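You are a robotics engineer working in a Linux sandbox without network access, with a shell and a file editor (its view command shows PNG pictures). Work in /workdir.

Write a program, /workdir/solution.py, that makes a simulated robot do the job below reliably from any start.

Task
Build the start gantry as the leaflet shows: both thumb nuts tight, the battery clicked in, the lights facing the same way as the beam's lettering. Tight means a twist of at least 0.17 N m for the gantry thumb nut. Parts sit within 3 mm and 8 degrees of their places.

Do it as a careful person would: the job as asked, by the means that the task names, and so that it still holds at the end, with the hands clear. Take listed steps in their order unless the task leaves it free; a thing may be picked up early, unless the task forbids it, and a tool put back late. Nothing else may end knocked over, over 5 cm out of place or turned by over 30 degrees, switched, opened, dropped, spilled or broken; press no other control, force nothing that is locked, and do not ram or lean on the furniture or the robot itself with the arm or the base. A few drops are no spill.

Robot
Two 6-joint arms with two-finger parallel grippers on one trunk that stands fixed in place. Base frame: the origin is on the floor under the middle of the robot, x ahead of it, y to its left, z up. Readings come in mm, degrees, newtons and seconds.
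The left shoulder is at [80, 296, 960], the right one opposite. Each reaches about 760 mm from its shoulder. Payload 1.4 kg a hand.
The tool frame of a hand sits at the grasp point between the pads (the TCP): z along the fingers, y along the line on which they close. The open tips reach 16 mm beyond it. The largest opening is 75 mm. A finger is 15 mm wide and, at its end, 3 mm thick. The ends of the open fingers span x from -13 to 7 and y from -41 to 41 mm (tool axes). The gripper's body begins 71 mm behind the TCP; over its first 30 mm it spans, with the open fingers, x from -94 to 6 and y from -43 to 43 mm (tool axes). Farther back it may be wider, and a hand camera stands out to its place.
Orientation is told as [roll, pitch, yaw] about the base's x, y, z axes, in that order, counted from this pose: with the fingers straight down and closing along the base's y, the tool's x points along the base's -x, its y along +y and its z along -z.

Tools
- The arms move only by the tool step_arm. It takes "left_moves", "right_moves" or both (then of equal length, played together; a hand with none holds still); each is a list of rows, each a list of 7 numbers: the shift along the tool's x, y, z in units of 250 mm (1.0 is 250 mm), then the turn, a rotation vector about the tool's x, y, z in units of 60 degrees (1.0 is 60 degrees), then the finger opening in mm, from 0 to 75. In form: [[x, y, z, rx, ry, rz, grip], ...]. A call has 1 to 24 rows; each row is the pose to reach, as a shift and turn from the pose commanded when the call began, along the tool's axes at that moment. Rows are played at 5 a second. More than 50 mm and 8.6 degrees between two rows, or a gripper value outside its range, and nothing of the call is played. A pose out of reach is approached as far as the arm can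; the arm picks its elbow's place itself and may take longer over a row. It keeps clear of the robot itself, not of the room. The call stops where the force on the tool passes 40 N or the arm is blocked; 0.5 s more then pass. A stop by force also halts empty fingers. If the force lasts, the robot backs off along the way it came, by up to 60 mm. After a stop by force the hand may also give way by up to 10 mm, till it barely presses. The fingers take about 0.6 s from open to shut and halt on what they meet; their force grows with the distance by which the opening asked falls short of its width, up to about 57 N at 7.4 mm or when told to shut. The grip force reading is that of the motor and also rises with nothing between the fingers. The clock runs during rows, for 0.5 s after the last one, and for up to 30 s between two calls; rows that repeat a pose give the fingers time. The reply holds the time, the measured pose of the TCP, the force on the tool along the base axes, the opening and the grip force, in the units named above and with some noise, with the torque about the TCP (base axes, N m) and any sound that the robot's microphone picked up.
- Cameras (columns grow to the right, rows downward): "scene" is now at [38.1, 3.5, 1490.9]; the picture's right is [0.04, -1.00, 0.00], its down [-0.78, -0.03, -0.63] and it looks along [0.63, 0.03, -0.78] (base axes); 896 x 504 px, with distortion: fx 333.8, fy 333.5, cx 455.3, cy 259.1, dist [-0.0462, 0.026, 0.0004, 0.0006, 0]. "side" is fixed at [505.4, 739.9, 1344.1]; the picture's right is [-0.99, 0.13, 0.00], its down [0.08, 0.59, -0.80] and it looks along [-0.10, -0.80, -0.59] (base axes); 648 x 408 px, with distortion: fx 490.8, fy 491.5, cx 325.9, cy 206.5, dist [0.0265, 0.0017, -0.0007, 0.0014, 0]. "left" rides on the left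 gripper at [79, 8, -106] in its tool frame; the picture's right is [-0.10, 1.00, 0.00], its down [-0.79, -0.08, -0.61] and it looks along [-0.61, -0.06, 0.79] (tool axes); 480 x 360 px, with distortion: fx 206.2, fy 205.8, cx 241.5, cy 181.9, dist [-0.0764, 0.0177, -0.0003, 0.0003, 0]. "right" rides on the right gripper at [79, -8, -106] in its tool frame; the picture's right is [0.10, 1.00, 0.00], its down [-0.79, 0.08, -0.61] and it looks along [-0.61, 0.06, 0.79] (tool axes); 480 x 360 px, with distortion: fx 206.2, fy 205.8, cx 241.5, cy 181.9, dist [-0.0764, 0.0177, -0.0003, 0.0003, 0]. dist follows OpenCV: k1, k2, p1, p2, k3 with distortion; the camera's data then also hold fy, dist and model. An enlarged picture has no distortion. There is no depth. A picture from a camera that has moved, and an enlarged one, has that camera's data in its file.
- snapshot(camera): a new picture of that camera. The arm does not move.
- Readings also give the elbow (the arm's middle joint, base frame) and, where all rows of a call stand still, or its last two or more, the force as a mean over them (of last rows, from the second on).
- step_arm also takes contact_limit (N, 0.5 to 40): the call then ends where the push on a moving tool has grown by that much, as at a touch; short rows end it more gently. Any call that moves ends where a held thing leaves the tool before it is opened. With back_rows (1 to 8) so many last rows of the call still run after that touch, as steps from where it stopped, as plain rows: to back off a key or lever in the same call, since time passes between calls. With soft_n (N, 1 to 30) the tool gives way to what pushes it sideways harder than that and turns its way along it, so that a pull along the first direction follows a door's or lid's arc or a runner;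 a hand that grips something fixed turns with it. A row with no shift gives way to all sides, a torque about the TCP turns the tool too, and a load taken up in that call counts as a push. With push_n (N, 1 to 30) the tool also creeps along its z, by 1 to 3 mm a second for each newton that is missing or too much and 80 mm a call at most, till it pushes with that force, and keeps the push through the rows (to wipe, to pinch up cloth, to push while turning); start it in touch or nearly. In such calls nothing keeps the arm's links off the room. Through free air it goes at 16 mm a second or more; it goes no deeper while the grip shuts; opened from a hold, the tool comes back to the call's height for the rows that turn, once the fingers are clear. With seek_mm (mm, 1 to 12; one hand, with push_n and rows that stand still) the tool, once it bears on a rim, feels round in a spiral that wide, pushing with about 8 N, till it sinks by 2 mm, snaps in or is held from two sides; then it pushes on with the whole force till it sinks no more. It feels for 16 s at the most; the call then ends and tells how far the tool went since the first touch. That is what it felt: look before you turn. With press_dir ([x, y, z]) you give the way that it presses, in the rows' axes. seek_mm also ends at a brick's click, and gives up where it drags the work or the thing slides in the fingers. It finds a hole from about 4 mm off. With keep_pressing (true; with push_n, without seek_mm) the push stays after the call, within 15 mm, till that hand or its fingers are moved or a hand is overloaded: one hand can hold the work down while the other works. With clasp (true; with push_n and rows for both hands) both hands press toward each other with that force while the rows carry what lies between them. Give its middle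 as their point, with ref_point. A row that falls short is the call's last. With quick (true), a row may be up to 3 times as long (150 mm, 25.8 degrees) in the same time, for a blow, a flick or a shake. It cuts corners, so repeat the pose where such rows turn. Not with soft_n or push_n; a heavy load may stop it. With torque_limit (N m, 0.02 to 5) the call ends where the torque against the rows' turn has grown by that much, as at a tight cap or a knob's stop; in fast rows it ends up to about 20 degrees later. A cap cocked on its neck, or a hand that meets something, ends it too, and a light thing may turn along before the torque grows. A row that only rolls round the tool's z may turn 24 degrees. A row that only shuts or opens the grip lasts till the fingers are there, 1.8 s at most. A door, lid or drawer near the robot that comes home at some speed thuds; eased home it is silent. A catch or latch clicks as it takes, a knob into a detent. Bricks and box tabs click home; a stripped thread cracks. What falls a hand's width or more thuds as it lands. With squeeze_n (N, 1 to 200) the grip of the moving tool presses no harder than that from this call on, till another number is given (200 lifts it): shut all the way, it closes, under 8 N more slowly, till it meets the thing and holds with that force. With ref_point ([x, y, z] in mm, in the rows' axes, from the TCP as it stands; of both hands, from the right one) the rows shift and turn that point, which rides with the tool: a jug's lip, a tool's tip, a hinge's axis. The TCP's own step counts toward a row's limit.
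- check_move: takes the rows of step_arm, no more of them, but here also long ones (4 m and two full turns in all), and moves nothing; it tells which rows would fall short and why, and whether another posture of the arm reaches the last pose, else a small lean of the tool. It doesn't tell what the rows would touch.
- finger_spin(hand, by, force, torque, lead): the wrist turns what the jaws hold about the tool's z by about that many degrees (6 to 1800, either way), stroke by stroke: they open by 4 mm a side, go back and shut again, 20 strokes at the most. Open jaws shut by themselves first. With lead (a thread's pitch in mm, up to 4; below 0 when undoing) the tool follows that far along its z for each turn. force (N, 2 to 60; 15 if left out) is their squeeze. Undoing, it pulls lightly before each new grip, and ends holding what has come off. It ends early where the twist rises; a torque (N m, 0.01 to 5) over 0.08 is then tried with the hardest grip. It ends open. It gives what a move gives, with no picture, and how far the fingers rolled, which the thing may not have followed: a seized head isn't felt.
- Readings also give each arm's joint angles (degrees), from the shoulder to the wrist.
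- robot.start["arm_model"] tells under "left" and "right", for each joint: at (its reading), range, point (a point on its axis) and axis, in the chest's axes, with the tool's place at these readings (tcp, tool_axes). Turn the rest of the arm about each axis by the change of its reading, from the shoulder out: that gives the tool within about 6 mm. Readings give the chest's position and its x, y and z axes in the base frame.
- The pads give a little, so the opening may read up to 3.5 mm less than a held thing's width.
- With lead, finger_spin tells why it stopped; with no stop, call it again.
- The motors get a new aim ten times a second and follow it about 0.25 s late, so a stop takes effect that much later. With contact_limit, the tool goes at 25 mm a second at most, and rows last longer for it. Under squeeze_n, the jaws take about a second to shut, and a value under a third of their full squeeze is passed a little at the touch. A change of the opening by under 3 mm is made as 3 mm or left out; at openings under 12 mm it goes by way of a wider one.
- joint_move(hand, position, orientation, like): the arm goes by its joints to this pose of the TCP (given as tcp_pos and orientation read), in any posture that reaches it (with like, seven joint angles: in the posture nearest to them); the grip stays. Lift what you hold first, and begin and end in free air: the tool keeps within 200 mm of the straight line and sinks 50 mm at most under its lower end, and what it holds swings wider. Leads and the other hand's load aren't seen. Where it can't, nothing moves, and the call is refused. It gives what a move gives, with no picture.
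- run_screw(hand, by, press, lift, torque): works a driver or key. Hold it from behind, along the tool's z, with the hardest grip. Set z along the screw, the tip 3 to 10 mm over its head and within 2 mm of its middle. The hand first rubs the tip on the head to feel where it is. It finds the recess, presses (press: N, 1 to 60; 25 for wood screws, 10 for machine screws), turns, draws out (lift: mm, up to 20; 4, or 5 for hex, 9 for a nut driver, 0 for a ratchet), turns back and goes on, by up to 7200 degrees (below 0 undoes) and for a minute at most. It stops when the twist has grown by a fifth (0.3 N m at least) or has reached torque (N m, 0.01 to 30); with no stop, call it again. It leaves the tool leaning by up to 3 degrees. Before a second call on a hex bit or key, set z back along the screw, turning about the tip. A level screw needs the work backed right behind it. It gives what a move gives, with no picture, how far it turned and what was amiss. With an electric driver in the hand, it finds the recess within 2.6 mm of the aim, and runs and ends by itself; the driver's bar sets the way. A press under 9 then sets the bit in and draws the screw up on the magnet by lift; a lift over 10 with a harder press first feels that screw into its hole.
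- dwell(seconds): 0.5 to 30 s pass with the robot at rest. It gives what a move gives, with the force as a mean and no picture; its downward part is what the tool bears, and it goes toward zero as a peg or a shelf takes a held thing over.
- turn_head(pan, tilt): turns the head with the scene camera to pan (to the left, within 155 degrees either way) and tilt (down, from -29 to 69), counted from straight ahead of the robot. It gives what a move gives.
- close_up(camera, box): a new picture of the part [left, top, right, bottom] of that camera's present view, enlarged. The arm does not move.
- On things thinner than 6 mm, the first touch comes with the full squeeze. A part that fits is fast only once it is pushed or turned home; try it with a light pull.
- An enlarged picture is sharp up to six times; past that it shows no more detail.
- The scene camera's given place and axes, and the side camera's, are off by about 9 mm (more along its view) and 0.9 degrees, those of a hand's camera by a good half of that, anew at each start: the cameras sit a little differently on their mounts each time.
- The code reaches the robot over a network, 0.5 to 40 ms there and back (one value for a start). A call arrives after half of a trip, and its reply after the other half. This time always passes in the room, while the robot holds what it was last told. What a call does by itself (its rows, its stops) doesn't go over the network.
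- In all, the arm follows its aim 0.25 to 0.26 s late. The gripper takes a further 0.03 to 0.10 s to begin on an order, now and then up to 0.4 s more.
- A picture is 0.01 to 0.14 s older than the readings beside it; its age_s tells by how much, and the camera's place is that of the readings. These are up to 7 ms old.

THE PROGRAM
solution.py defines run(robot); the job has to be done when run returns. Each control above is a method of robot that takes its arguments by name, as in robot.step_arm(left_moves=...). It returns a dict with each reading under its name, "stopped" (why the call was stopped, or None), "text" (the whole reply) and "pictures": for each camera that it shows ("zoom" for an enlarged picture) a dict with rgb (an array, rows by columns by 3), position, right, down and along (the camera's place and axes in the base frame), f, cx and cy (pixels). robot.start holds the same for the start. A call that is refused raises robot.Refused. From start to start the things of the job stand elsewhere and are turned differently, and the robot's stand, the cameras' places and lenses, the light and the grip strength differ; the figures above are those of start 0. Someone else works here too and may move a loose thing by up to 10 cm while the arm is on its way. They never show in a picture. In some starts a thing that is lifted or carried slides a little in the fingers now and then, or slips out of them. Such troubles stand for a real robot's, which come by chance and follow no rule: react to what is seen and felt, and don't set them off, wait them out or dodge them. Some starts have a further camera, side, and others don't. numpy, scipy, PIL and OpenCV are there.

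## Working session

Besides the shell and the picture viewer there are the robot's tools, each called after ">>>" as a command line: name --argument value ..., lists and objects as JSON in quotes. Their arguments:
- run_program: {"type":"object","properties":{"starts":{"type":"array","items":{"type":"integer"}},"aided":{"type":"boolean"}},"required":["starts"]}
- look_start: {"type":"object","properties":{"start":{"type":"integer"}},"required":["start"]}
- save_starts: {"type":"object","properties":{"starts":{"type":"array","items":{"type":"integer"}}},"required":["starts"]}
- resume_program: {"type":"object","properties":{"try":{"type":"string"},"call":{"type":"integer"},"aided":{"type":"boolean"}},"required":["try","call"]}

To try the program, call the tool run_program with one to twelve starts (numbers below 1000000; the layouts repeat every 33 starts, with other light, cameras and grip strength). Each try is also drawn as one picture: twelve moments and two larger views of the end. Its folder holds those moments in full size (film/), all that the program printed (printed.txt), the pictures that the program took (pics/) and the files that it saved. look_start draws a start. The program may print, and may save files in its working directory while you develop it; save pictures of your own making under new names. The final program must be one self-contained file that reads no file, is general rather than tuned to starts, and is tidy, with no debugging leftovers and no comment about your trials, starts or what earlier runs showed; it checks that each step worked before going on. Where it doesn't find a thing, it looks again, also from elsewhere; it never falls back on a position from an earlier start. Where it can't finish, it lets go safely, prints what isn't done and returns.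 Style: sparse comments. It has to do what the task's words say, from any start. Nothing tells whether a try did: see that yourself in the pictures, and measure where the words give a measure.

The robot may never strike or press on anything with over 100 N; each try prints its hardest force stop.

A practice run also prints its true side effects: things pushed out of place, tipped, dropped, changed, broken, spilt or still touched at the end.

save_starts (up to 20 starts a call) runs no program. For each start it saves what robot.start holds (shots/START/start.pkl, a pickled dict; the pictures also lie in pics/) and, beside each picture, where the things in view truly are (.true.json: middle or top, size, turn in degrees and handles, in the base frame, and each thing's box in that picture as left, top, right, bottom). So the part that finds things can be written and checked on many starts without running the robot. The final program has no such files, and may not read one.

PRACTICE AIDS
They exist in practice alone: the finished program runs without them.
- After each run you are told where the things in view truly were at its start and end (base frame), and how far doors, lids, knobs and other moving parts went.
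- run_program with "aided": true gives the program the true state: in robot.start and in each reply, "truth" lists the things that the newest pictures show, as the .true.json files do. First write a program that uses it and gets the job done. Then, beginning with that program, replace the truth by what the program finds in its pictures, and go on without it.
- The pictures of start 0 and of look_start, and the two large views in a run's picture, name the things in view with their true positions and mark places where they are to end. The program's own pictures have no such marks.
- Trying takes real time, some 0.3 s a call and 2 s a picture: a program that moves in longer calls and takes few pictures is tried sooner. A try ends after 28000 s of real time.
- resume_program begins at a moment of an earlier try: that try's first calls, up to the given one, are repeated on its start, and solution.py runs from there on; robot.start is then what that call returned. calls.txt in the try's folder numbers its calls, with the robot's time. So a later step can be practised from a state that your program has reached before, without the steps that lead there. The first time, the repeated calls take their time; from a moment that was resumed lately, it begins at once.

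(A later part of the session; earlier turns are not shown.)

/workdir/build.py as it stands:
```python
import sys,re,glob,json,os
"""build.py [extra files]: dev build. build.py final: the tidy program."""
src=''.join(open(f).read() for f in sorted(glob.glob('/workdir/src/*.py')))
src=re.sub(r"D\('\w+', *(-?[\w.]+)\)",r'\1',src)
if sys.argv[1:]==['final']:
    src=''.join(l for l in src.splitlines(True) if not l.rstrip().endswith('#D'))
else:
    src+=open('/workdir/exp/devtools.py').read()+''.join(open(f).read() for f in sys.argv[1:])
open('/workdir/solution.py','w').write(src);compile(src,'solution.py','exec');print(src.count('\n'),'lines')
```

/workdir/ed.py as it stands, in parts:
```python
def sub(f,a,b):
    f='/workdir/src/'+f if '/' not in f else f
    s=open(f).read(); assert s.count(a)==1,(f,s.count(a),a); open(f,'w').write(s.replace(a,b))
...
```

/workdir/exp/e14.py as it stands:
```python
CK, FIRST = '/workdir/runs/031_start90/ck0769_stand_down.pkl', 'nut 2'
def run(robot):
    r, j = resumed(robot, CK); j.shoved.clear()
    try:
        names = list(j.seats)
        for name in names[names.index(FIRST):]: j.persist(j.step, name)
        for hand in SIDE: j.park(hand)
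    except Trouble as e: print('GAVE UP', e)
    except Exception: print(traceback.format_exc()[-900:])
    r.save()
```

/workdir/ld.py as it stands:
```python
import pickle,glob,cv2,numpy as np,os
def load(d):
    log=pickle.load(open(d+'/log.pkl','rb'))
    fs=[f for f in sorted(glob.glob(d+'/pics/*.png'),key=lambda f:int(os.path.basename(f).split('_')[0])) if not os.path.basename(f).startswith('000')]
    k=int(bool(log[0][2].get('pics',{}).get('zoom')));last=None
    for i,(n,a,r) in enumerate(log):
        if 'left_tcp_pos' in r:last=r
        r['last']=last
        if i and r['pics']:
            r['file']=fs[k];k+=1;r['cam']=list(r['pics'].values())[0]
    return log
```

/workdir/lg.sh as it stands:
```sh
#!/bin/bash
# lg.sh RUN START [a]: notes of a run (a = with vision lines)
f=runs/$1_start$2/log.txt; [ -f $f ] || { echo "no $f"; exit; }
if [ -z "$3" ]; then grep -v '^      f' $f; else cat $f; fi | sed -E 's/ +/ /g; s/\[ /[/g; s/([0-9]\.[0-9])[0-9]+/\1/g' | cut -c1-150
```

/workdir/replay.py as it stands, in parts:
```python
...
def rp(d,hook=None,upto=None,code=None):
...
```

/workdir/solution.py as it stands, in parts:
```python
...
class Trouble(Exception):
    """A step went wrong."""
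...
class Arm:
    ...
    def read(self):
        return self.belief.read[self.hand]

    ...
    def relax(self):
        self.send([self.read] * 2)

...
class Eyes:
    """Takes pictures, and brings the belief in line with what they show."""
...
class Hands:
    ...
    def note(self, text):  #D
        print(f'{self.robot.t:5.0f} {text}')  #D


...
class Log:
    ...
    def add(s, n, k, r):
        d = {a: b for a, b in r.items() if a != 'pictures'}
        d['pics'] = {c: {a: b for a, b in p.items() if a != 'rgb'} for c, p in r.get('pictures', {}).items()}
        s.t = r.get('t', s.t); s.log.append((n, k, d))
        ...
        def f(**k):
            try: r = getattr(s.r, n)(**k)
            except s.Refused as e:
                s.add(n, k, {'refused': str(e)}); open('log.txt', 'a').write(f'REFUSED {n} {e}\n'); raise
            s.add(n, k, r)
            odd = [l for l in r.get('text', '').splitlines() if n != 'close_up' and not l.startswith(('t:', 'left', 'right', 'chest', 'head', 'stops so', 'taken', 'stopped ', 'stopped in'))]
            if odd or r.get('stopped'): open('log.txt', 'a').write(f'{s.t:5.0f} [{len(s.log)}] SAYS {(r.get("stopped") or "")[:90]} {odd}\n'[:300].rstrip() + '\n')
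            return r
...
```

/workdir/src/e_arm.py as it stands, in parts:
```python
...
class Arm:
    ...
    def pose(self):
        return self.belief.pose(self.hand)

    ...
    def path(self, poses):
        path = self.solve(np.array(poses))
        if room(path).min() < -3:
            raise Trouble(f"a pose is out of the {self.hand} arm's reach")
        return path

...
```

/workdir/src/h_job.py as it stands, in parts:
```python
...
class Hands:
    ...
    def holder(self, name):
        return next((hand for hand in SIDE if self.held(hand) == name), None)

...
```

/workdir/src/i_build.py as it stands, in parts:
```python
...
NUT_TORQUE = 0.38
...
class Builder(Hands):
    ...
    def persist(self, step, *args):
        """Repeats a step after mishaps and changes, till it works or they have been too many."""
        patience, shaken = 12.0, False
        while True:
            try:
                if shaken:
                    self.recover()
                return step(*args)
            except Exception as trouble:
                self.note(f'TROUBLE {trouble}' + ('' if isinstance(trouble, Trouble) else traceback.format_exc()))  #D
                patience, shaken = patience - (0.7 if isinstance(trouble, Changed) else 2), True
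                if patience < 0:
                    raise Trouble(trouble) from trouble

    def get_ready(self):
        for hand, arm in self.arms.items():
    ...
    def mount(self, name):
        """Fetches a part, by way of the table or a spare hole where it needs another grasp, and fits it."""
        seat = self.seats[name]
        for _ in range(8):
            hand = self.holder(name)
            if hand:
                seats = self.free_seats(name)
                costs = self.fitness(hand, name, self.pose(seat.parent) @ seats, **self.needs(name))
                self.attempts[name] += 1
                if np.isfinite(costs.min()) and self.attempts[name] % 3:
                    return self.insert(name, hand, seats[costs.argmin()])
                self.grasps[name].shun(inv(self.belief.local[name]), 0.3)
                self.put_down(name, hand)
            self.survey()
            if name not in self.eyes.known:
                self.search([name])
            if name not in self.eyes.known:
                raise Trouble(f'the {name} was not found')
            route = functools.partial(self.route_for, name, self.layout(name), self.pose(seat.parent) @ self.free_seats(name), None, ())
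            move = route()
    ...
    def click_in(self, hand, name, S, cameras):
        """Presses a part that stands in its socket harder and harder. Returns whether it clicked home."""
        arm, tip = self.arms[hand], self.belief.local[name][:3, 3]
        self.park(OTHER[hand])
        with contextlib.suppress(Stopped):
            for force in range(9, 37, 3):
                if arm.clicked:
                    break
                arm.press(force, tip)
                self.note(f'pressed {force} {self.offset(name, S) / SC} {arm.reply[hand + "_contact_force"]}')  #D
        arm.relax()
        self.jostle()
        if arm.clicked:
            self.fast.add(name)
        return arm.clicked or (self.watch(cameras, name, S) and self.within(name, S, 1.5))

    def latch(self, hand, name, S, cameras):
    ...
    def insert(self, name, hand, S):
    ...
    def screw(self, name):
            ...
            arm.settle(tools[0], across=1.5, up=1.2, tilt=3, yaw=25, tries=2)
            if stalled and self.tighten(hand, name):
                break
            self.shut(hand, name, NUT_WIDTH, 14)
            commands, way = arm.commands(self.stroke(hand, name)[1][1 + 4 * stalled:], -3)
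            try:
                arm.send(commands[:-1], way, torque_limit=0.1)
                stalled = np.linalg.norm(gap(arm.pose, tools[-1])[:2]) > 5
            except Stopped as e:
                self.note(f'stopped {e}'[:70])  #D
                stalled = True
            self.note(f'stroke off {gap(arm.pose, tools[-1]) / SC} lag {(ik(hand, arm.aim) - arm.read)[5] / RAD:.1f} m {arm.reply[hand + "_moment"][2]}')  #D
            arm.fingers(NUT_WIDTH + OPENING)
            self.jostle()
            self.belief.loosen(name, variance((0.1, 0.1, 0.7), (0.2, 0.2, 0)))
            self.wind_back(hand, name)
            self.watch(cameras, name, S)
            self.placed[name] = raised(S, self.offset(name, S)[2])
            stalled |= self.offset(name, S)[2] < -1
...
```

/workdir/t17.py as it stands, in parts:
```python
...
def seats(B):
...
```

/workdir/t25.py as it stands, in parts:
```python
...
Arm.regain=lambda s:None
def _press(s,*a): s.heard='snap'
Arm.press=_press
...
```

```bash
cd /workdir && export OMP_NUM_THREADS=1 OPENBLAS_NUM_THREADS=1; sed -i "s/def _press(s,\*a): s.heard='snap'/def _press(s,*a): s.clicked=True/" t25.py; wc -l runs/033_start90/calls.txt; sed -n '1136,1142p' runs/033_start90/calls.txt; cat > /tmp/mk.py <<'E'
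import os,sys
sys.path.insert(0,'/workdir')
from replay import rp
g=rp('runs/033_start90',upto=370)
j=g['J'];print(len(j.robot.log)-1,j.robot.before,j.robot.t,j.pose('battery').round(1),j.holder('battery'))
for a in j.arms.values(): a.clicked=False
os.chdir('/workdir/runs/033_start90');g['checkpoint'](j,'over')
E
python3 /tmp/mk.py | tail -7; ls runs/033_start90/*.pkl
```

```text
1555 runs/033_start90/calls.txt
1136 1425.2 s step_arm
1137 1427.2 s step_arm
1138 1427.2 s close_up
1139 1427.5 s close_up
1140 1433.0 s step_arm
1141 1435.0 s step_arm
1142 1435.7 s joint_move
replay ended at 371 step_arm
370 769 1427.2 [[   0.5   -0.9    0.   398.7]
 [   0.9    0.5   -0.  -336.2]
 [  -0.     0.     1.   740. ]
 [   0.     0.     0.     1. ]] None
runs/033_start90/ck0769_stepnut2.pkl
runs/033_start90/ck0972_stepbattery.pkl
runs/033_start90/ck1139_over.pkl
runs/033_start90/ck1200_stepredlight.pkl
runs/033_start90/ck1282_stepgreenlight.pkl
runs/033_start90/ck1336_stepyellowlight.pkl
runs/033_start90/ck1447_stepflag.pkl
runs/033_start90/log.pkl
```

```bash
cd /workdir && sed -i "1s|.*|CK, FIRST, UPTO = '/workdir/runs/033_start90/ck1139_over.pkl', 'battery', 'battery'|; s|names\[names.index(FIRST):\]|names[names.index(FIRST):names.index(UPTO) + 1]|" exp/e14.py && python3 build.py exp/e14.py
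```

```text
3014 lines
```

>>> resume_program --try "033_start90" --call 1139

```text
start 90: the program ran to its end; ended at 1653 s after 207 calls; force stops 0; side effects: none; picture: runs/034_start90/film.png
truly, at the start (base frame, mm): gantry base middle [546.0, -39.0, 820.0], turned -89.0 degrees; gantry beam middle [617.0, 29.0, 751.0], turned -91.0 degrees; truss tower middle [657.0, 205.0, 800.0], turned -117.0 degrees; truss tower middle [525.0, 300.0, 800.0], turned -80.0 degrees; red start light middle [433.0, -206.0, 760.0], turned -110.0 degrees; yellow start light middle [481.0, -476.0, 752.0], turned -9.0 degrees; green start light middle [382.0, -241.0, 760.0], turned 61.0 degrees; chequered flag middle [423.0, -11.0, 784.0], turned -110.0 degrees; gantry thumb nut middle [447.0, 110.0, 746.0], turned -84.0 degrees; gantry thumb nut middle [761.0, 182.0, 746.0], turned -146.0 degrees; block battery middle [433.0, 175.0, 749.0], turned -11.0 degrees
truly, at the end (base frame, mm): gantry base middle [380.0, -21.0, 820.0], turned -88.0 degrees; gantry beam middle [380.0, -21.0, 878.0], turned 91.0 degrees; truss tower middle [377.0, 104.0, 807.0], turned -88.0 degrees; truss tower middle [383.0, -146.0, 807.0], turned -178.0 degrees; red start light middle [433.0, -206.0, 760.0], turned -110.0 degrees; yellow start light middle [481.0, -476.0, 752.0], turned -9.0 degrees; green start light middle [382.0, -241.0, 760.0], turned 61.0 degrees; chequered flag middle [394.0, 261.0, 749.0], turned 2.0 degrees; gantry thumb nut middle [383.0, -146.0, 889.0], turned 30.0 degrees; gantry thumb nut middle [376.0, 104.0, 889.0], turned -145.0 degrees; block battery middle [382.0, -93.0, 906.0], turned -89.0 degrees
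```

```bash
cd /workdir; ./lg.sh 034 90 | cut -c1-130; ./lg.sh 034 90 a | grep ' battery b' | tail -6 | cut -c1-90
```

```text
 1427 [2] == battery: right cost 1.5 tilt 15 stop None
 1446 [16] width 16.3 of 17.0 force 49.6
 1452 [22] witness merit 0.9 of 2 from [-185.6 127.8 70.7]
 1462 [37] aligned 1 [0.2 -0.0 8.8 0.1 -0.0 0.7] way [0.1 0.1 ] sd [0.1 0.1 0.1 0.2 0.2 0.2]
 1464 [38] sunk [-0.3 0.6 -0.5 1.2 0.6 0.7]
 1464 [42] seen [-0.1 0.5 -0.0 1.2 0.5 0.7]
 1468 [44] TROUBLE the battery is upside down
 1480 [56] put down at height -0.6 off [-4.2 1.7 -0.2 0.6 1.3 0.0]
 1484 [61] == battery: right cost 10.9 tilt 45 stop [500. 77. 753.]
 1504 [74] width 16.3 of 17.0 force 50.0
 1523 [87] put down at height 3.4 off [-2.3 -2.9 3.8 -0.3 0.3 0.1 ]
 1527 [92] == battery: left cost 5.7 tilt 38 stop [500. -140. 740.]
 1545 [105] width 16.3 of 17.0 force 50.0
 1560 [117] put down at height -0.6 off [-1.9 4.1 -0.3 0.9 0.6 0.1]
 1564 [122] == battery: right cost 1.6 tilt 15 stop None
 1585 [138] width 16.3 of 17.0 force 49.7
 1599 [149] put down at height 0.7 off [-4.2 1.2 1.0 0.3 1.1 0.2]
 1602 [154] == battery: right cost 1.5 tilt 15 stop None
 1616 [166] width 25.3 of 26.0 force 50.2
 1622 [172] witness merit 0.6 of 2 from [-185.1 127.7 70.4]
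 1631 [186] aligned 1 [0.1 -0.4 9.3 0.7 0.1 -0.7] way [0.1 0.1 ] sd [0.2 0.1 0.1 0.1 0.2 0.2 ]
 1632 [187] sunk [-0.3 -0.0 4.7 1.2 0.4 -0.8]
 1632 [191] seen [-0.0 -0.3 5.7 1.2 0.3 -0.7]
 1639 [194] pressed 9 [-0.2 -0.0 5.3 1.3 0.4 -0.7] [-0.4, 0.0, 5.0]
 1640 [195] pressed 12 [-0.2 -0.0 4.3 1.4 0.4 -0.7] [1.1, 0.4, 10.3]
 1642 [196] pressed 15 [0.0 0.5 2.5 1.5 0.5 -0.7] [0.7, 0.0, 12.5]
 1643 [197] SAYS ['heard: snap']
 1643 [197] pressed 18 [-0.0 0.9 -1.6 1.7 0.6 -0.7] [-0.9, 0.3, 15.2]
 1649 [206] seated ['right camera', 'left camera'] [-0.3 0.0 0.4 1.5 0.7 -0.9]
 f063 180 t1629 left battery b0.7 c0.8 L201 [-0.1 0.1 -0.4 -0.1 0.1 -0.1]
 f065 184 t1631 right battery b0.7 c0.8 L232 [0.1 0. 0.1 0. -0.1 0. ]
 f067 186 t1631 left battery b0.7 c0.8 L202 [-0.7 0.4 -0.1 -0.1 0.3 0. ]
 f069 189 t1632 right battery b0.7 c0.8 L234 [-0.4 -0. 0.3 0. 0.2 0. ]
 f071 191 t1632 left battery b0.7 c0.8 L177 [-0.3 -0.1 0.5 -0.1 0. 0. ]
 f073 204 t1649 right battery b0.8 c0.8 L205 [-0.5 -0.3 0.7 -0.9 1.9 -1.1]
```

```bash
cd /workdir
cat > p_tmp.py <<'E'
from ed import *
sub('i_build.py',"""                if np.isfinite(costs.min()) and self.attempts[name] % 3:
                    return self.insert(name, hand, seats[costs.argmin()])
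""","""                if np.isfinite(costs.min()) and self.attempts[name] < 3:
                    return self.insert(name, hand, seats[costs.argmin()])
                self.attempts[name] = 0
""")
sub('i_build.py',"""                if patience < 0:
                    raise Trouble(trouble) from trouble
""","""                if patience < 0:
                    raise Trouble(trouble) from trouble
                print(f'Trying again: {trouble}.')
""")
sub('i_build.py',"""        if arm.clicked:
            self.fast.add(name)
""","""        if arm.clicked:
            print(f'The {name} clicked in.')
            self.fast.add(name)
""")
sub('i_build.py',"""        arm.relax()
        return min(torques[-2:]) > NUT_TORQUE
""","""        arm.relax()
        if min(torques[-2:]) > NUT_TORQUE:
            print(f'The {name} stood a twist of {min(torques[-2:]):.2f} N m.')
            return True
        return False
""")
sub('i_build.py',"""            except Stopped as e:
                self.note(f'stopped {e}'[:70])  #D
""","""            except Stopped:
""")
E
python3 p_tmp.py && rm p_tmp.py; cat > lint.py <<'E'
import ast,re,sys,collections,builtins
src=open('/workdir/solution.py').read();tree=ast.parse(src)
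for i,l in enumerate(src.splitlines(),1):
    if len(l)>120: print('long',i,len(l),l.strip()[:60])
words=collections.Counter(re.findall(r'[A-Za-z_]\w*',src))
defs=set()
for n in ast.walk(tree):
    if isinstance(n,(ast.FunctionDef,ast.ClassDef)): defs.add(n.name)
    if isinstance(n,ast.Attribute) and isinstance(n.ctx,ast.Store): defs.add(n.attr)
    if isinstance(n,(ast.Import,ast.ImportFrom)): defs|={(a.asname or a.name).split('.')[0] for a in n.names}
for n in tree.body:
    if isinstance(n,ast.Assign): defs|={x.id for x in ast.walk(n) if isinstance(x,ast.Name) and isinstance(x.ctx,ast.Store)}
print('used once:',sorted(d for d in defs if words[d]<2))
loads={n.attr for n in ast.walk(tree) if isinstance(n,ast.Attribute) and isinstance(n.ctx,ast.Load)}
print('attrs never read:',sorted({n.attr for n in ast.walk(tree) if isinstance(n,ast.Attribute) and isinstance(n.ctx,ast.Store)}-loads))
print('methods never called:',[f.name for c in tree.body if isinstance(c,ast.ClassDef) for f in c.body if isinstance(f,ast.FunctionDef) and f.name not in loads and f.name!='__init__'])
glob=set(dir(builtins))|defs
for top in ast.walk(tree):
    if isinstance(top,ast.FunctionDef):
        st={x.id for x in ast.walk(top) if isinstance(x,ast.Name) and isinstance(x.ctx,ast.Store)}|{a.arg for x in ast.walk(top) if isinstance(x,ast.arguments) for a in x.args+x.kwonlyargs+[y for y in (x.vararg,x.kwarg) if y]}
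        ld={x.id for x in ast.walk(top) if isinstance(x,ast.Name) and isinstance(x.ctx,ast.Load)}
        if st-ld-{'_','self'}: print('unused in',top.name,st-ld-{'_','self'})
for top in [n for n in tree.body if isinstance(n,ast.FunctionDef)]+[f for c in tree.body if isinstance(c,ast.ClassDef) for f in c.body if isinstance(f,ast.FunctionDef)]:
    st={x.id for x in ast.walk(top) if isinstance(x,ast.Name) and isinstance(x.ctx,ast.Store)}|{x.arg for x in ast.walk(top) if isinstance(x,ast.arg)}|{x.name for x in ast.walk(top) if isinstance(x,ast.ExceptHandler)}
    u={x.id for x in ast.walk(top) if isinstance(x,ast.Name) and isinstance(x.ctx,ast.Load)}-st-glob
    if u: print('UNDEFINED in',top.name,u)
own={f.name for c in tree.body if isinstance(c,ast.ClassDef) for f in c.body if isinstance(f,ast.FunctionDef)}|defs
print('self attrs undefined:',{n.attr for n in ast.walk(tree) if isinstance(n,ast.Attribute) and isinstance(n.value,ast.Name) and n.value.id in('self','arm','eyes','belief')}-own)
E
python3 build.py final && python3 lint.py; grep -n "#" solution.py | cut -c1-140
```

```text
2911 lines
long 297 123 self.patch(tf(), low[i] + (run[i] - top) / 4, (run[i] + top)
long 520 122 YELLOW: lambda: soft((0.5 - u) / 0.04) * soft((u + 0.08) / 0
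long 769 124 JOINT_ERRORS = np.array([[0] * 6, [0, 0.03, 0.18, 0.1, 0.4, 
long 1032 121 n = max(np.linalg.norm(d[:3]), 6 * np.linalg.norm(d[3:]) / R
long 1117 121 """Turns the tool clockwise with that torque beyond the wris
long 1183 121 'rack': Thing(rack_shape(), SHADE, along((-78, 0, 16), (78, 
long 1286 123 for p in apply(T, shape.centre + 0.5 * np.diag(np.ptp(shape.
long 1413 121 grid = lifted(np.stack(np.meshgrid(np.arange(150, 900, step)
long 1420 121 for yaw in np.linspace(0, span, math.ceil(span * reach / thi
long 1442 130 starts = guesses(view, thing.shape, thing.rests, thing.spine
long 1509 131 R = max((R for R, _ in self.things[name].rests), key=lambda 
long 1511 127 self.belief.put(name, None, resting(shape, rz(heading(T[:3, 
long 1513 124 self.belief.loosen(name, variance((shift, shift, 0.3 + 0.3 *
long 1520 121 BODY = np.array([(-44, 0, z, 33) for z in (-110, -140, -170)
long 2024 122 good = seen.backed > self.eyes.least(name) + 0.08 and seen.c
long 2199 123 behind = next(spot - t * way for t in itertools.count() if b
long 2204 121 """Shifts a thing with the shut fingertips, if possible to a
long 2217 127 then = min((grasps.table(world, end @ self.things[name].twin
long 2225 124 cost = round_it[hand].cost(tools, 1) + sum(without[hand].cos
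long 2374 133 cost = (np.maximum(far - 385, 0) / 11 + 50 * (far > 420) + a
long 2395 124 """The seats in which a part with a peg may wait for another
long 2407 123 return plan(self.worlds(layout), self.things[name], self.gra
long 2436 125 moves = {name: self.route_for(name, *self.outlook(name)) or 
long 2454 122 gently=not blocking and bool(way or name.startswith('tower')
long 2475 150 self.elbow_room(name, T[None], self.sweep(self.site, h), Fal
long 2481 121 cost = grasps.costs + sum(grasps.table(worlds[hand], T @ twi
long 2576 136 route = functools.partial(self.route_for, name, self.layout(
long 2810 127 good[good] = self.worlds(self.layout(name))[hand].clearance(
used once: []
attrs never read: []
methods never called: []
unused in edge_terms {'depth'}
unused in excuse {'observer'}
unused in pick {'arm'}
unused in feel {'hand'}
self attrs undefined: set()
21:# ---------------------------------------------------------------- frames
115:# ---------------------------------------------------------------- arm kinematics
213:# ---------------------------------------------------------------- the parts' shapes
488:# ---------------------------------------------------------------- pictures
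648:    if (kind == TEAL).any():  # glare washes the battery's stripes out
766:# ---------------------------------------------------------------- what is believed about the arms and the parts
768:# Per joint: zero error, give under load, play in the gears, and what is left over at each pose.
910:# ---------------------------------------------------------------- moving the arms
912:# By joint, backward and forward: how far it trails its command, and the least one-row pulse that moves it.
919:CHOICES = np.array(list(itertools.product((0, 1), repeat=6))[1:32], bool)  # the first joint is too jerky to pulse
1141:# ---------------------------------------------------------------- the things
1210:# ---------------------------------------------------------------- looking
1517:# ---------------------------------------------------------------- room to move
1713:# ---------------------------------------------------------------- grasps
1838:# ---------------------------------------------------------------- handling
2262:# ---------------------------------------------------------------- building
2264:# A part's parent, the poses that fill its place there, how high above them it begins to enter and by which points,
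2265:# below which height it has entered, and its play once it sits.
2354:    # ------------------------------------------------------------ a place to build on
2550:    # ------------------------------------------------------------ fitting the parts
2801:    # ------------------------------------------------------------ making parts fast
2874:    # ------------------------------------------------------------ the whole job
```

```bash
cd /workdir && cat src/d_belief.py; awk 'length>120 && !/#D$/ {print FILENAME":"FNR": "$0}' src/*.py | grep -v "D('" ; sed -n 136,186p src/b_shapes.py; sed -n 216,275p src/b_shapes.py | sed -E "s/D\('\w+', *(-?[0-9.a-zA-Z_]+)\)/\1/g"
```

```text
# ---------------------------------------------------------------- what is believed about the arms and the parts

# Per joint: zero error, give under load, play in the gears, and what is left over at each pose.
JOINT_ERRORS = np.array([[0] * 6, [0, 0.03, 0.18, 0.1, 0.4, 0.3], [-0.16, -0.07, -0.02, -0.05, -0.1, -0.12], [0] * 6]) * RAD
JOINT_DOUBTS = np.array([[1, 1.5, 2, 2.5, 1.5, 2], [0, 0.05, 0.12, 0.2, 0.3, 0.3], [0.03] * 6,
                         [0.06, 0.04, 0.04, 0.06, 0.08, 0.1]]) * RAD


class Belief:
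    """A Kalman filter over the joints' errors and a tree of frames: the robot, its cameras and the things."""

    def __init__(self):
        self.cov = np.zeros((0, 0))
        self.slot, self.parent, self.local = {}, {}, {}
        self.errors, self.read, self.play = {}, {}, {}
        self.put('robot', None, tf(), variance((0, 0, 2), (0.05, 0.05, 0)))
        for hand in SIDE:
            self.reset(hand, np.diag(JOINT_DOUBTS.ravel() ** 2))
            self.errors[hand], self.play[hand] = JOINT_ERRORS.copy(), np.zeros(6)

    def reset(self, name, cov):
        if name not in self.slot:
            self.slot[name] = np.arange(len(cov)) + len(self.cov)
            self.cov = np.pad(self.cov, (0, len(cov)))
        at = self.slot[name]
        self.cov[at], self.cov[:, at] = 0, 0
        self.cov[np.ix_(at, at)] = cov

    def put(self, name, parent, T, cov):
        self.reset(name, cov)
        self.parent[name], self.local[name] = parent, T

    def copy(self):
        return copy.deepcopy((self.cov, self.local, self.errors))

    def restore(self, saved):
        cov, local, self.errors = copy.deepcopy(saved)
        self.cov = np.pad(cov, (0, len(self.cov) - len(cov)))
        self.local.update(local)

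    def loosen(self, name, cov, about=(0, 0, 0)):
        """Allows for an unseen move of a thing, turning about a point of its own."""
        M = lever(-self.local[name][:3, :3] @ about)
        self.cov[np.ix_(self.slot[name], self.slot[name])] += M @ cov @ M.T

    def moved(self, hand, q, last_way=None):
        """Takes new joint readings; `last_way` is the step by which a long move ended."""
        step = q - self.read.get(hand, q)
        self.read[hand] = q
        self.play[hand] = np.clip(self.play[hand] + step / (0.15 * RAD), -1, 1)
        if last_way is not None:
            self.play[hand] = np.where(abs(last_way) > 0.5 * RAD, np.sign(last_way), self.play[hand])
        keep = np.exp(-abs(step) / (0.4 * RAD))
        zeros, rest = self.slot[hand][:6], self.slot[hand][18:]
        self.errors[hand][3] *= keep
        self.cov[rest] *= keep[:, None]
        self.cov[:, rest] *= keep
        self.cov[rest, rest] += (1 - keep ** 2) * JOINT_DOUBTS[3] ** 2
        self.cov[zeros, zeros] += (0.02 * RAD) ** 2 * abs(step).max()

    def misreading(self, hand, q, play):
        """By how much the joints truly stand beyond their readings there."""
        zero, give, slack, _ = self.errors[hand]
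        return zero + give * loads(hand, q) + slack * play

    def joints(self, hand):
        q = self.read[hand]
        return q + self.misreading(hand, q, self.play[hand]) + self.errors[hand][3]

    def frame(self, name):
        """A frame's pose in the room, and how that is nudged by the filter's errors."""
        G = np.zeros((6, len(self.cov)))
        if name is None:
            return tf(), G
        if name in SIDE:
            q, parent = self.joints(name), 'robot'
            factors = np.r_[np.ones(6), loads(name, self.read[name]), self.play[name], np.ones(6)]
            local, own = fk(name, q), np.tile(jacobian(name, q), 4) * factors
        else:
            parent, local, own = self.parent[name], self.local[name], np.eye(6)
        outer, G = self.frame(parent)
        G = lever(outer[:3, :3] @ local[:3, 3]) @ G
        G[:, self.slot[name]] += axes(outer) @ own
        return outer @ local, G

    def pose(self, name):
        if name in SIDE:
            return self.local['robot'] @ fk(name, self.joints(name))
        return tf() if name is None else self.pose(self.parent[name]) @ self.local[name]

    def between(self, observer, name):
        """A frame's pose in the observer's frame, and how that is nudged by the filter's errors."""
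        (C, GC), (T, GT) = self.frame(observer), self.frame(name)
        return inv(C) @ T, axes(C).T @ (GT - lever(T[:3, 3] - C[:3, 3]) @ GC)

    def doubt(self, observer, name):
        """The covariance of a frame's pose against the observer's, in the room's axes."""
        A = axes(self.pose(observer)) @ self.between(observer, name)[1]
        return A @ self.cov @ A.T

    def excuse(self, observer, name, off):
        """Allows for a sighting that is much farther off than expected. Returns the noise to add to it."""
        cov = np.outer(off, off) + np.diag(off ** 2)
        free = np.zeros(6) if name in SIDE else np.ones(6) if self.parent[name] else np.array([1, 1, 0, 0, 0, 1])
        if free.any():
            A = axes(self.pose(self.parent[name]))
            self.loosen(name, A.T @ (cov * np.outer(free, free)) @ A)
        return cov * np.outer(1 - free, 1 - free)

    def shift(self, change):
        for name, at in self.slot.items():
            if name in SIDE:
                self.errors[name] += change[at].reshape(4, 6)
            else:
                self.local[name] = nudged(self.local[name], change[at])

    def observe(self, observer, name, seen, information):
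        """Takes a pose that was measured in the observer's frame and axes."""
        change = np.zeros(len(self.cov))
        for _ in range(2):
            T, A = self.between(observer, name)
            gain = self.cov @ A.T @ np.linalg.solve(np.eye(6) + information @ A @ self.cov @ A.T, information)
            more = gain @ (gap(seen, T) + A @ change) - change
            self.shift(more)
            change += more
        self.cov -= gain @ A @ self.cov
        self.cov = (self.cov + self.cov.T) / 2

    def hand_over(self, name, parent):
        """From now on the thing rides with this parent."""
        T, A = self.between(parent, name)
        F = np.eye(len(self.cov))
        F[self.slot[name]] = A
        self.cov = F @ self.cov @ F.T
        self.parent[name], self.local[name] = parent, T

    def relabel(self, name, symmetry):
        """Names a thing's pose by another of the poses that look the same."""
        at, M = self.slot[name], lever(self.local[name][:3, :3] @ symmetry[:3, 3])
        self.cov[at] = M @ self.cov[at]
        self.cov[:, at] = self.cov[:, at] @ M.T
        self.local[name] = self.local[name] @ symmetry
src/b_shapes.py:87:             self.patch(tf(), low[i] + (run[i] - top) / 4, (run[i] + top) / 2, rise[i] - (run[i] - top) / 2, out[i], colour)
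src/c_vision.py:35:                 YELLOW: lambda: soft((0.5 - u) / 0.04) * soft((u + 0.08) / 0.03) * soft((-0.5 - 1.2 * abs(u) - v) / 0.06),
src/d_belief.py:6: JOINT_ERRORS = np.array([[0] * 6, [0, 0.03, 0.18, 0.1, 0.4, 0.3], [-0.16, -0.07, -0.02, -0.05, -0.1, -0.12], [0] * 6]) * RAD
src/e_arm.py:125:             n = max(np.linalg.norm(d[:3]), 6 * np.linalg.norm(d[3:]) / RAD, 5 * abs(q - path[-1]).max() / RAD, 1) / speed
src/e_arm.py:210:         """Turns the tool clockwise with that torque beyond the wrist's friction. Returns how far it gave, in degrees."""
src/f_eyes.py:45:         'rack': Thing(rack_shape(), SHADE, along((-78, 0, 16), (78, 0, 16), 4), 5, [(rz(60 * RAD), 60)], twins=spins(2)),
src/f_eyes.py:148:         for p in apply(T, shape.centre + 0.5 * np.diag(np.ptp(shape.corners, axis=0))) if name not in SIDE else [T[:3, 3]]:
src/f_eyes.py:277:         grid = lifted(np.stack(np.meshgrid(np.arange(150, 900, step), np.arange(-650, 620, step)), -1).reshape(-1, 2), 0)
src/f_eyes.py:284:             for yaw in np.linspace(0, span, math.ceil(span * reach / thing.girth * 1.5) if level else 1, endpoint=False):
src/f_eyes.py:306:         starts = guesses(view, thing.shape, thing.rests, thing.spine.mean(0), point, span, blockers, min(8, 2 * len(thing.rests)))
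src/f_eyes.py:374:         R = max((R for R, _ in self.things[name].rests), key=lambda R: max(R[2] @ (T @ S)[2, :3] for S in self.things[name].twins))
src/f_eyes.py:376:         self.belief.put(name, None, resting(shape, rz(heading(T[:3, :3] @ R.T)) @ R, apply(T, shape.centre)), np.zeros((6, 6)))
src/f_eyes.py:378:         self.belief.loosen(name, variance((shift, shift, 0.3 + 0.3 * lying), (0.2 + lying, 0.2 + lying, yaw)), shape.centre)
src/g_plan.py:6: BODY = np.array([(-44, 0, z, 33) for z in (-110, -140, -170)] + [(90, 0, -118, 24), (60, 0, -125, 14), (35, 0, -128, 14),
src/h_job.py:191:         good = seen.backed > self.eyes.least(name) + 0.08 and seen.coloured > 0.1 and not self.eyes.taken(name, seen.pose)
src/h_job.py:368:                 behind = next(spot - t * way for t in itertools.count() if block_distance(spot - t * way, T @ B, half) > 9)
src/h_job.py:373:         """Shifts a thing with the shut fingertips, if possible to a pose that helps. Returns whether there was a way."""
src/h_job.py:386:             then = min((grasps.table(world, end @ self.things[name].twins) + grasps.costs).min() for world in without.values())
src/h_job.py:394:                     cost = round_it[hand].cost(tools, 1) + sum(without[hand].cost(tf(shift * k) @ low, 1) for k in (0.4, 1))
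src/i_build.py:116:         cost = (np.maximum(far - 385, 0) / 11 + 50 * (far > 420) + abs(sites[:, 0, 0]) * 6 + np.maximum(380 - sites[:, 0, 3], 0) / 20
src/i_build.py:138:         """The seats in which a part with a peg may wait for another grasp: any way round, in its own or the flag's hole."""
src/i_build.py:150:         return plan(self.worlds(layout), self.things[name], self.grasps[name], self.pose(name) if start is None else start,
src/i_build.py:180:             moves = {name: self.route_for(name, *self.outlook(name)) or self.route_aside(name, self.way()) for name in names}
src/i_build.py:200:                                                           gently=not blocking and bool(way or name.startswith('tower')))):
src/i_build.py:222:             self.elbow_room(name, T[None], self.sweep(self.site, h), False)[0] > 9 for name, T in self.layout('base', 'leaflet'))), CARRY_HEIGHTS[-1])
src/i_build.py:228:             cost = grasps.costs + sum(grasps.table(worlds[hand], T @ twins, rise=height + 5) for T in (start, self.site))
src/i_build.py:325:             route = functools.partial(self.route_for, name, self.layout(name), self.pose(seat.parent) @ self.free_seats(name), None, ())
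src/i_build.py:570:         good[good] = self.worlds(self.layout(name))[hand].clearance(path[good], NUT_WIDTH + OPENING) > -2 if good.any() else []


CUBE = np.array(list(itertools.product((-1, 1), repeat=3)), float)
FRONT, BACK = tf(R=rx(90 * RAD)), tf(R=rz(math.pi) @ rx(90 * RAD))
TABLE_DEPTH, TABLE_WIDTH = 525.0, 1045.0
ROD_X, ROD_TOP, PLATE, TOWER, BEAM, NUT = 125.0, 159.0, 6.8, 120.0, 16.0, 13.0
LIGHT_X = {'red': -30.0, 'yellow': 0.0, 'green': 30.0}
FLAG_X, BATTERY_X, PEG = D('flagx', 72.0), D('batx', -72.0), 12.0


def base_shape():
    s = Shape(2.0, 4.7)
    s.box(-149.7, 149.7, -34.9, 34.9, PLATE - 4.9, PLATE, DARK, radius=0.6)
    s.box(-140, 140, -25, 25, 0, PLATE - 4.9, ANY, edges=False)
    for i, j in itertools.product(range(-7, 8), range(-1, 2)):
        if (i + j) % 2 == 0:
            s.mark(rectangle(-7, 7, -7, 7) + (14 * i, 14 * j), PLATE + 0.4, WHITE)
    for x in (-ROD_X, ROD_X):
        s.socket(x, (13, 13), 3, PLATE, PLATE + 8, DARK, edges=False)
        s.prism(ring(2.95, 12, (x, 0)), PLATE, ROD_TOP - 0.7, ANY)
        s.mark(ring(2.1, 12, (x, 0)), ROD_TOP, ANY)
    return s.done()


def beam_shape():
    s = Shape(1.5, 4.0)
    t = D('beam', 16.0)
    s.box(-D('beaml', 143), D('beaml', 143), -D('beamw', 13), D('beamw', 13), 0, t, BLUE, radius=D('beamr', 0.01))
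    for F, z in ((tf(), t), (tf(R=rx(math.pi)), 0)):
        for x in (-D('holex', ROD_X), D('holex', ROD_X)):
            s.mark(ring(D('holer', 3.4), 16, (x, 0)), z, ANY, F)
        h = D('sqhole', 5.35)
        for x in (-D('lightx', 30), 0, D('lightx', 30), D('flagx', 72.0)):
            s.mark(rectangle(x - h, x + h, -h, h), z, ANY, F)
    bx = D('batx', -72.0)
    s.socket(bx, (D('sockl', 13.6), D('sockw', 9.15)), 3, t, t + D('sockh', 7), BLUE)
    for x in (-D('studx', 6), D('studx', 6)):
        s.mark(ring(D('studr', 3), 12, (bx + x, 0)), t + D('studz', 0.1), WHITE)
    s.mark(rectangle(-38, 38, 3, 13), 13, ANY, FRONT, edges=False)
    return s.done()


def tower_shape():
    s = Shape(1.5, 4.0)
    w = D('towerw', 12.0)
    s.box(-w, w, -w, w, D('tower0', 0), D('tower1', TOWER), GREY, radius=D('towerr', 0.71))
    for F, z in ((tf(), TOWER), (tf(R=rx(math.pi)), 0)):
        s.mark(ring(D('bore', 3.4), 16), z, ANY, F)
    return s.done()


    s.mark(ring(8.7, 24, (0, 26.6)), 13, ANY, FRONT)
    return s.done()


def flag_shape():
    s = Shape(1.0, 2.0)
    p = 5.0
    s.box(-p, p, -p, p, 0, PEG, WHITE, radius=0.5)
    s.box(-9, 9, -9, 9, PEG, 34.0, WHITE, radius=1.5)
    s.prism(ring(1.5, 8), 34.0, 88, ANY)
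    x0, x1, z0, z1 = 1.2, 37.3, 59, 86
    s.box(x0, x1, -0.4, 0.4, z0, z1, WHITE, edges=False)
    for F, sign in ((FRONT, 1), (BACK, -1)):
        for i, j in itertools.product(range(4), range(3)):
            a, b = sorted(sign * (x0 + (x1 - x0) * k / 4) for k in (i, i + 1))
            s.mark(rectangle(a, b, z0 + (z1 - z0) * j / 3, z0 + (z1 - z0) * (j + 1) / 3), 0.4, ANY, F)
    return s.done()


def hand_shape(width):
    """The fingers at this opening and the gripper's body, in the tool's frame."""
    s = Shape(1.0, 4.0)
    stations = ((-62, -80, 1, 25), (-45, -56.2, 2.4, 21.7), (-11.1, -29.7, 1.0, 7.55),
                (2.4, -16.9, 0.12, 5.15), (16, -4.65, 0.13, 2.7))
    for side in (1, -1):
        rings = [lifted(rectangle(back, 6.5, *sorted(side * (width / 2 + np.array(faces)))), z)
                 for z, back, *faces in stations]
        for k in range(4):
            s.loft(rings[k], rings[k + 1], DARK, edges=k > 0, capped=k == 3)
    s.box(-94, 12, -width / 2 - 26, width / 2 + 26, -95, -54, ANY, edges=False)
    return s.done()


def leaflet_shape():
    """A tent of two leaning sheets, from the middle of its front foot; only that foot stands out from the wall."""
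    s = Shape(4.0, 10.0)
    front, w = tf(R=rx(-17 * RAD)), 210
    for F in (front, tf((0, 160, 0), rz(math.pi)) @ front):
        s.box(-w, w, 0, 0.4, 0, 300, ANY, F=F, edges=False)
    for strip in ((-w, w, 0, 12), (-w, 12 - w, 0, 90), (w - 12, w, 0, 90)):
        s.mark(rectangle(*strip), 0, WHITE, front @ FRONT, edges=False)
    s.rim(rectangle(-w, w, 0, 90), (0, 1, 3), WHITE, front @ FRONT)
    return s.done()


def rack_shape():
    s = Shape(1.5, 4.0)
    s.box(-104.7, 104.7, -18, 18, 0, 16, ANY)
    for x in (-1.5, -0.5, 0.5, 1.5):
        s.mark(rectangle(-5.6, 5.6, -5.6, 5.6) + (x * 52, 0), 16, SHADE)
    return s.done()


def table_shape():
    """The table's top, from its far right corner."""
    s = Shape(8.0, 40.0)
    top = rectangle(-TABLE_DEPTH, 0, 0, TABLE_WIDTH)
    s.prism(top, -0.4, 0, WOOD, edges=False)
    s.rim(top, (0, 1, 2), WOOD, tf())
    return s.done()
```

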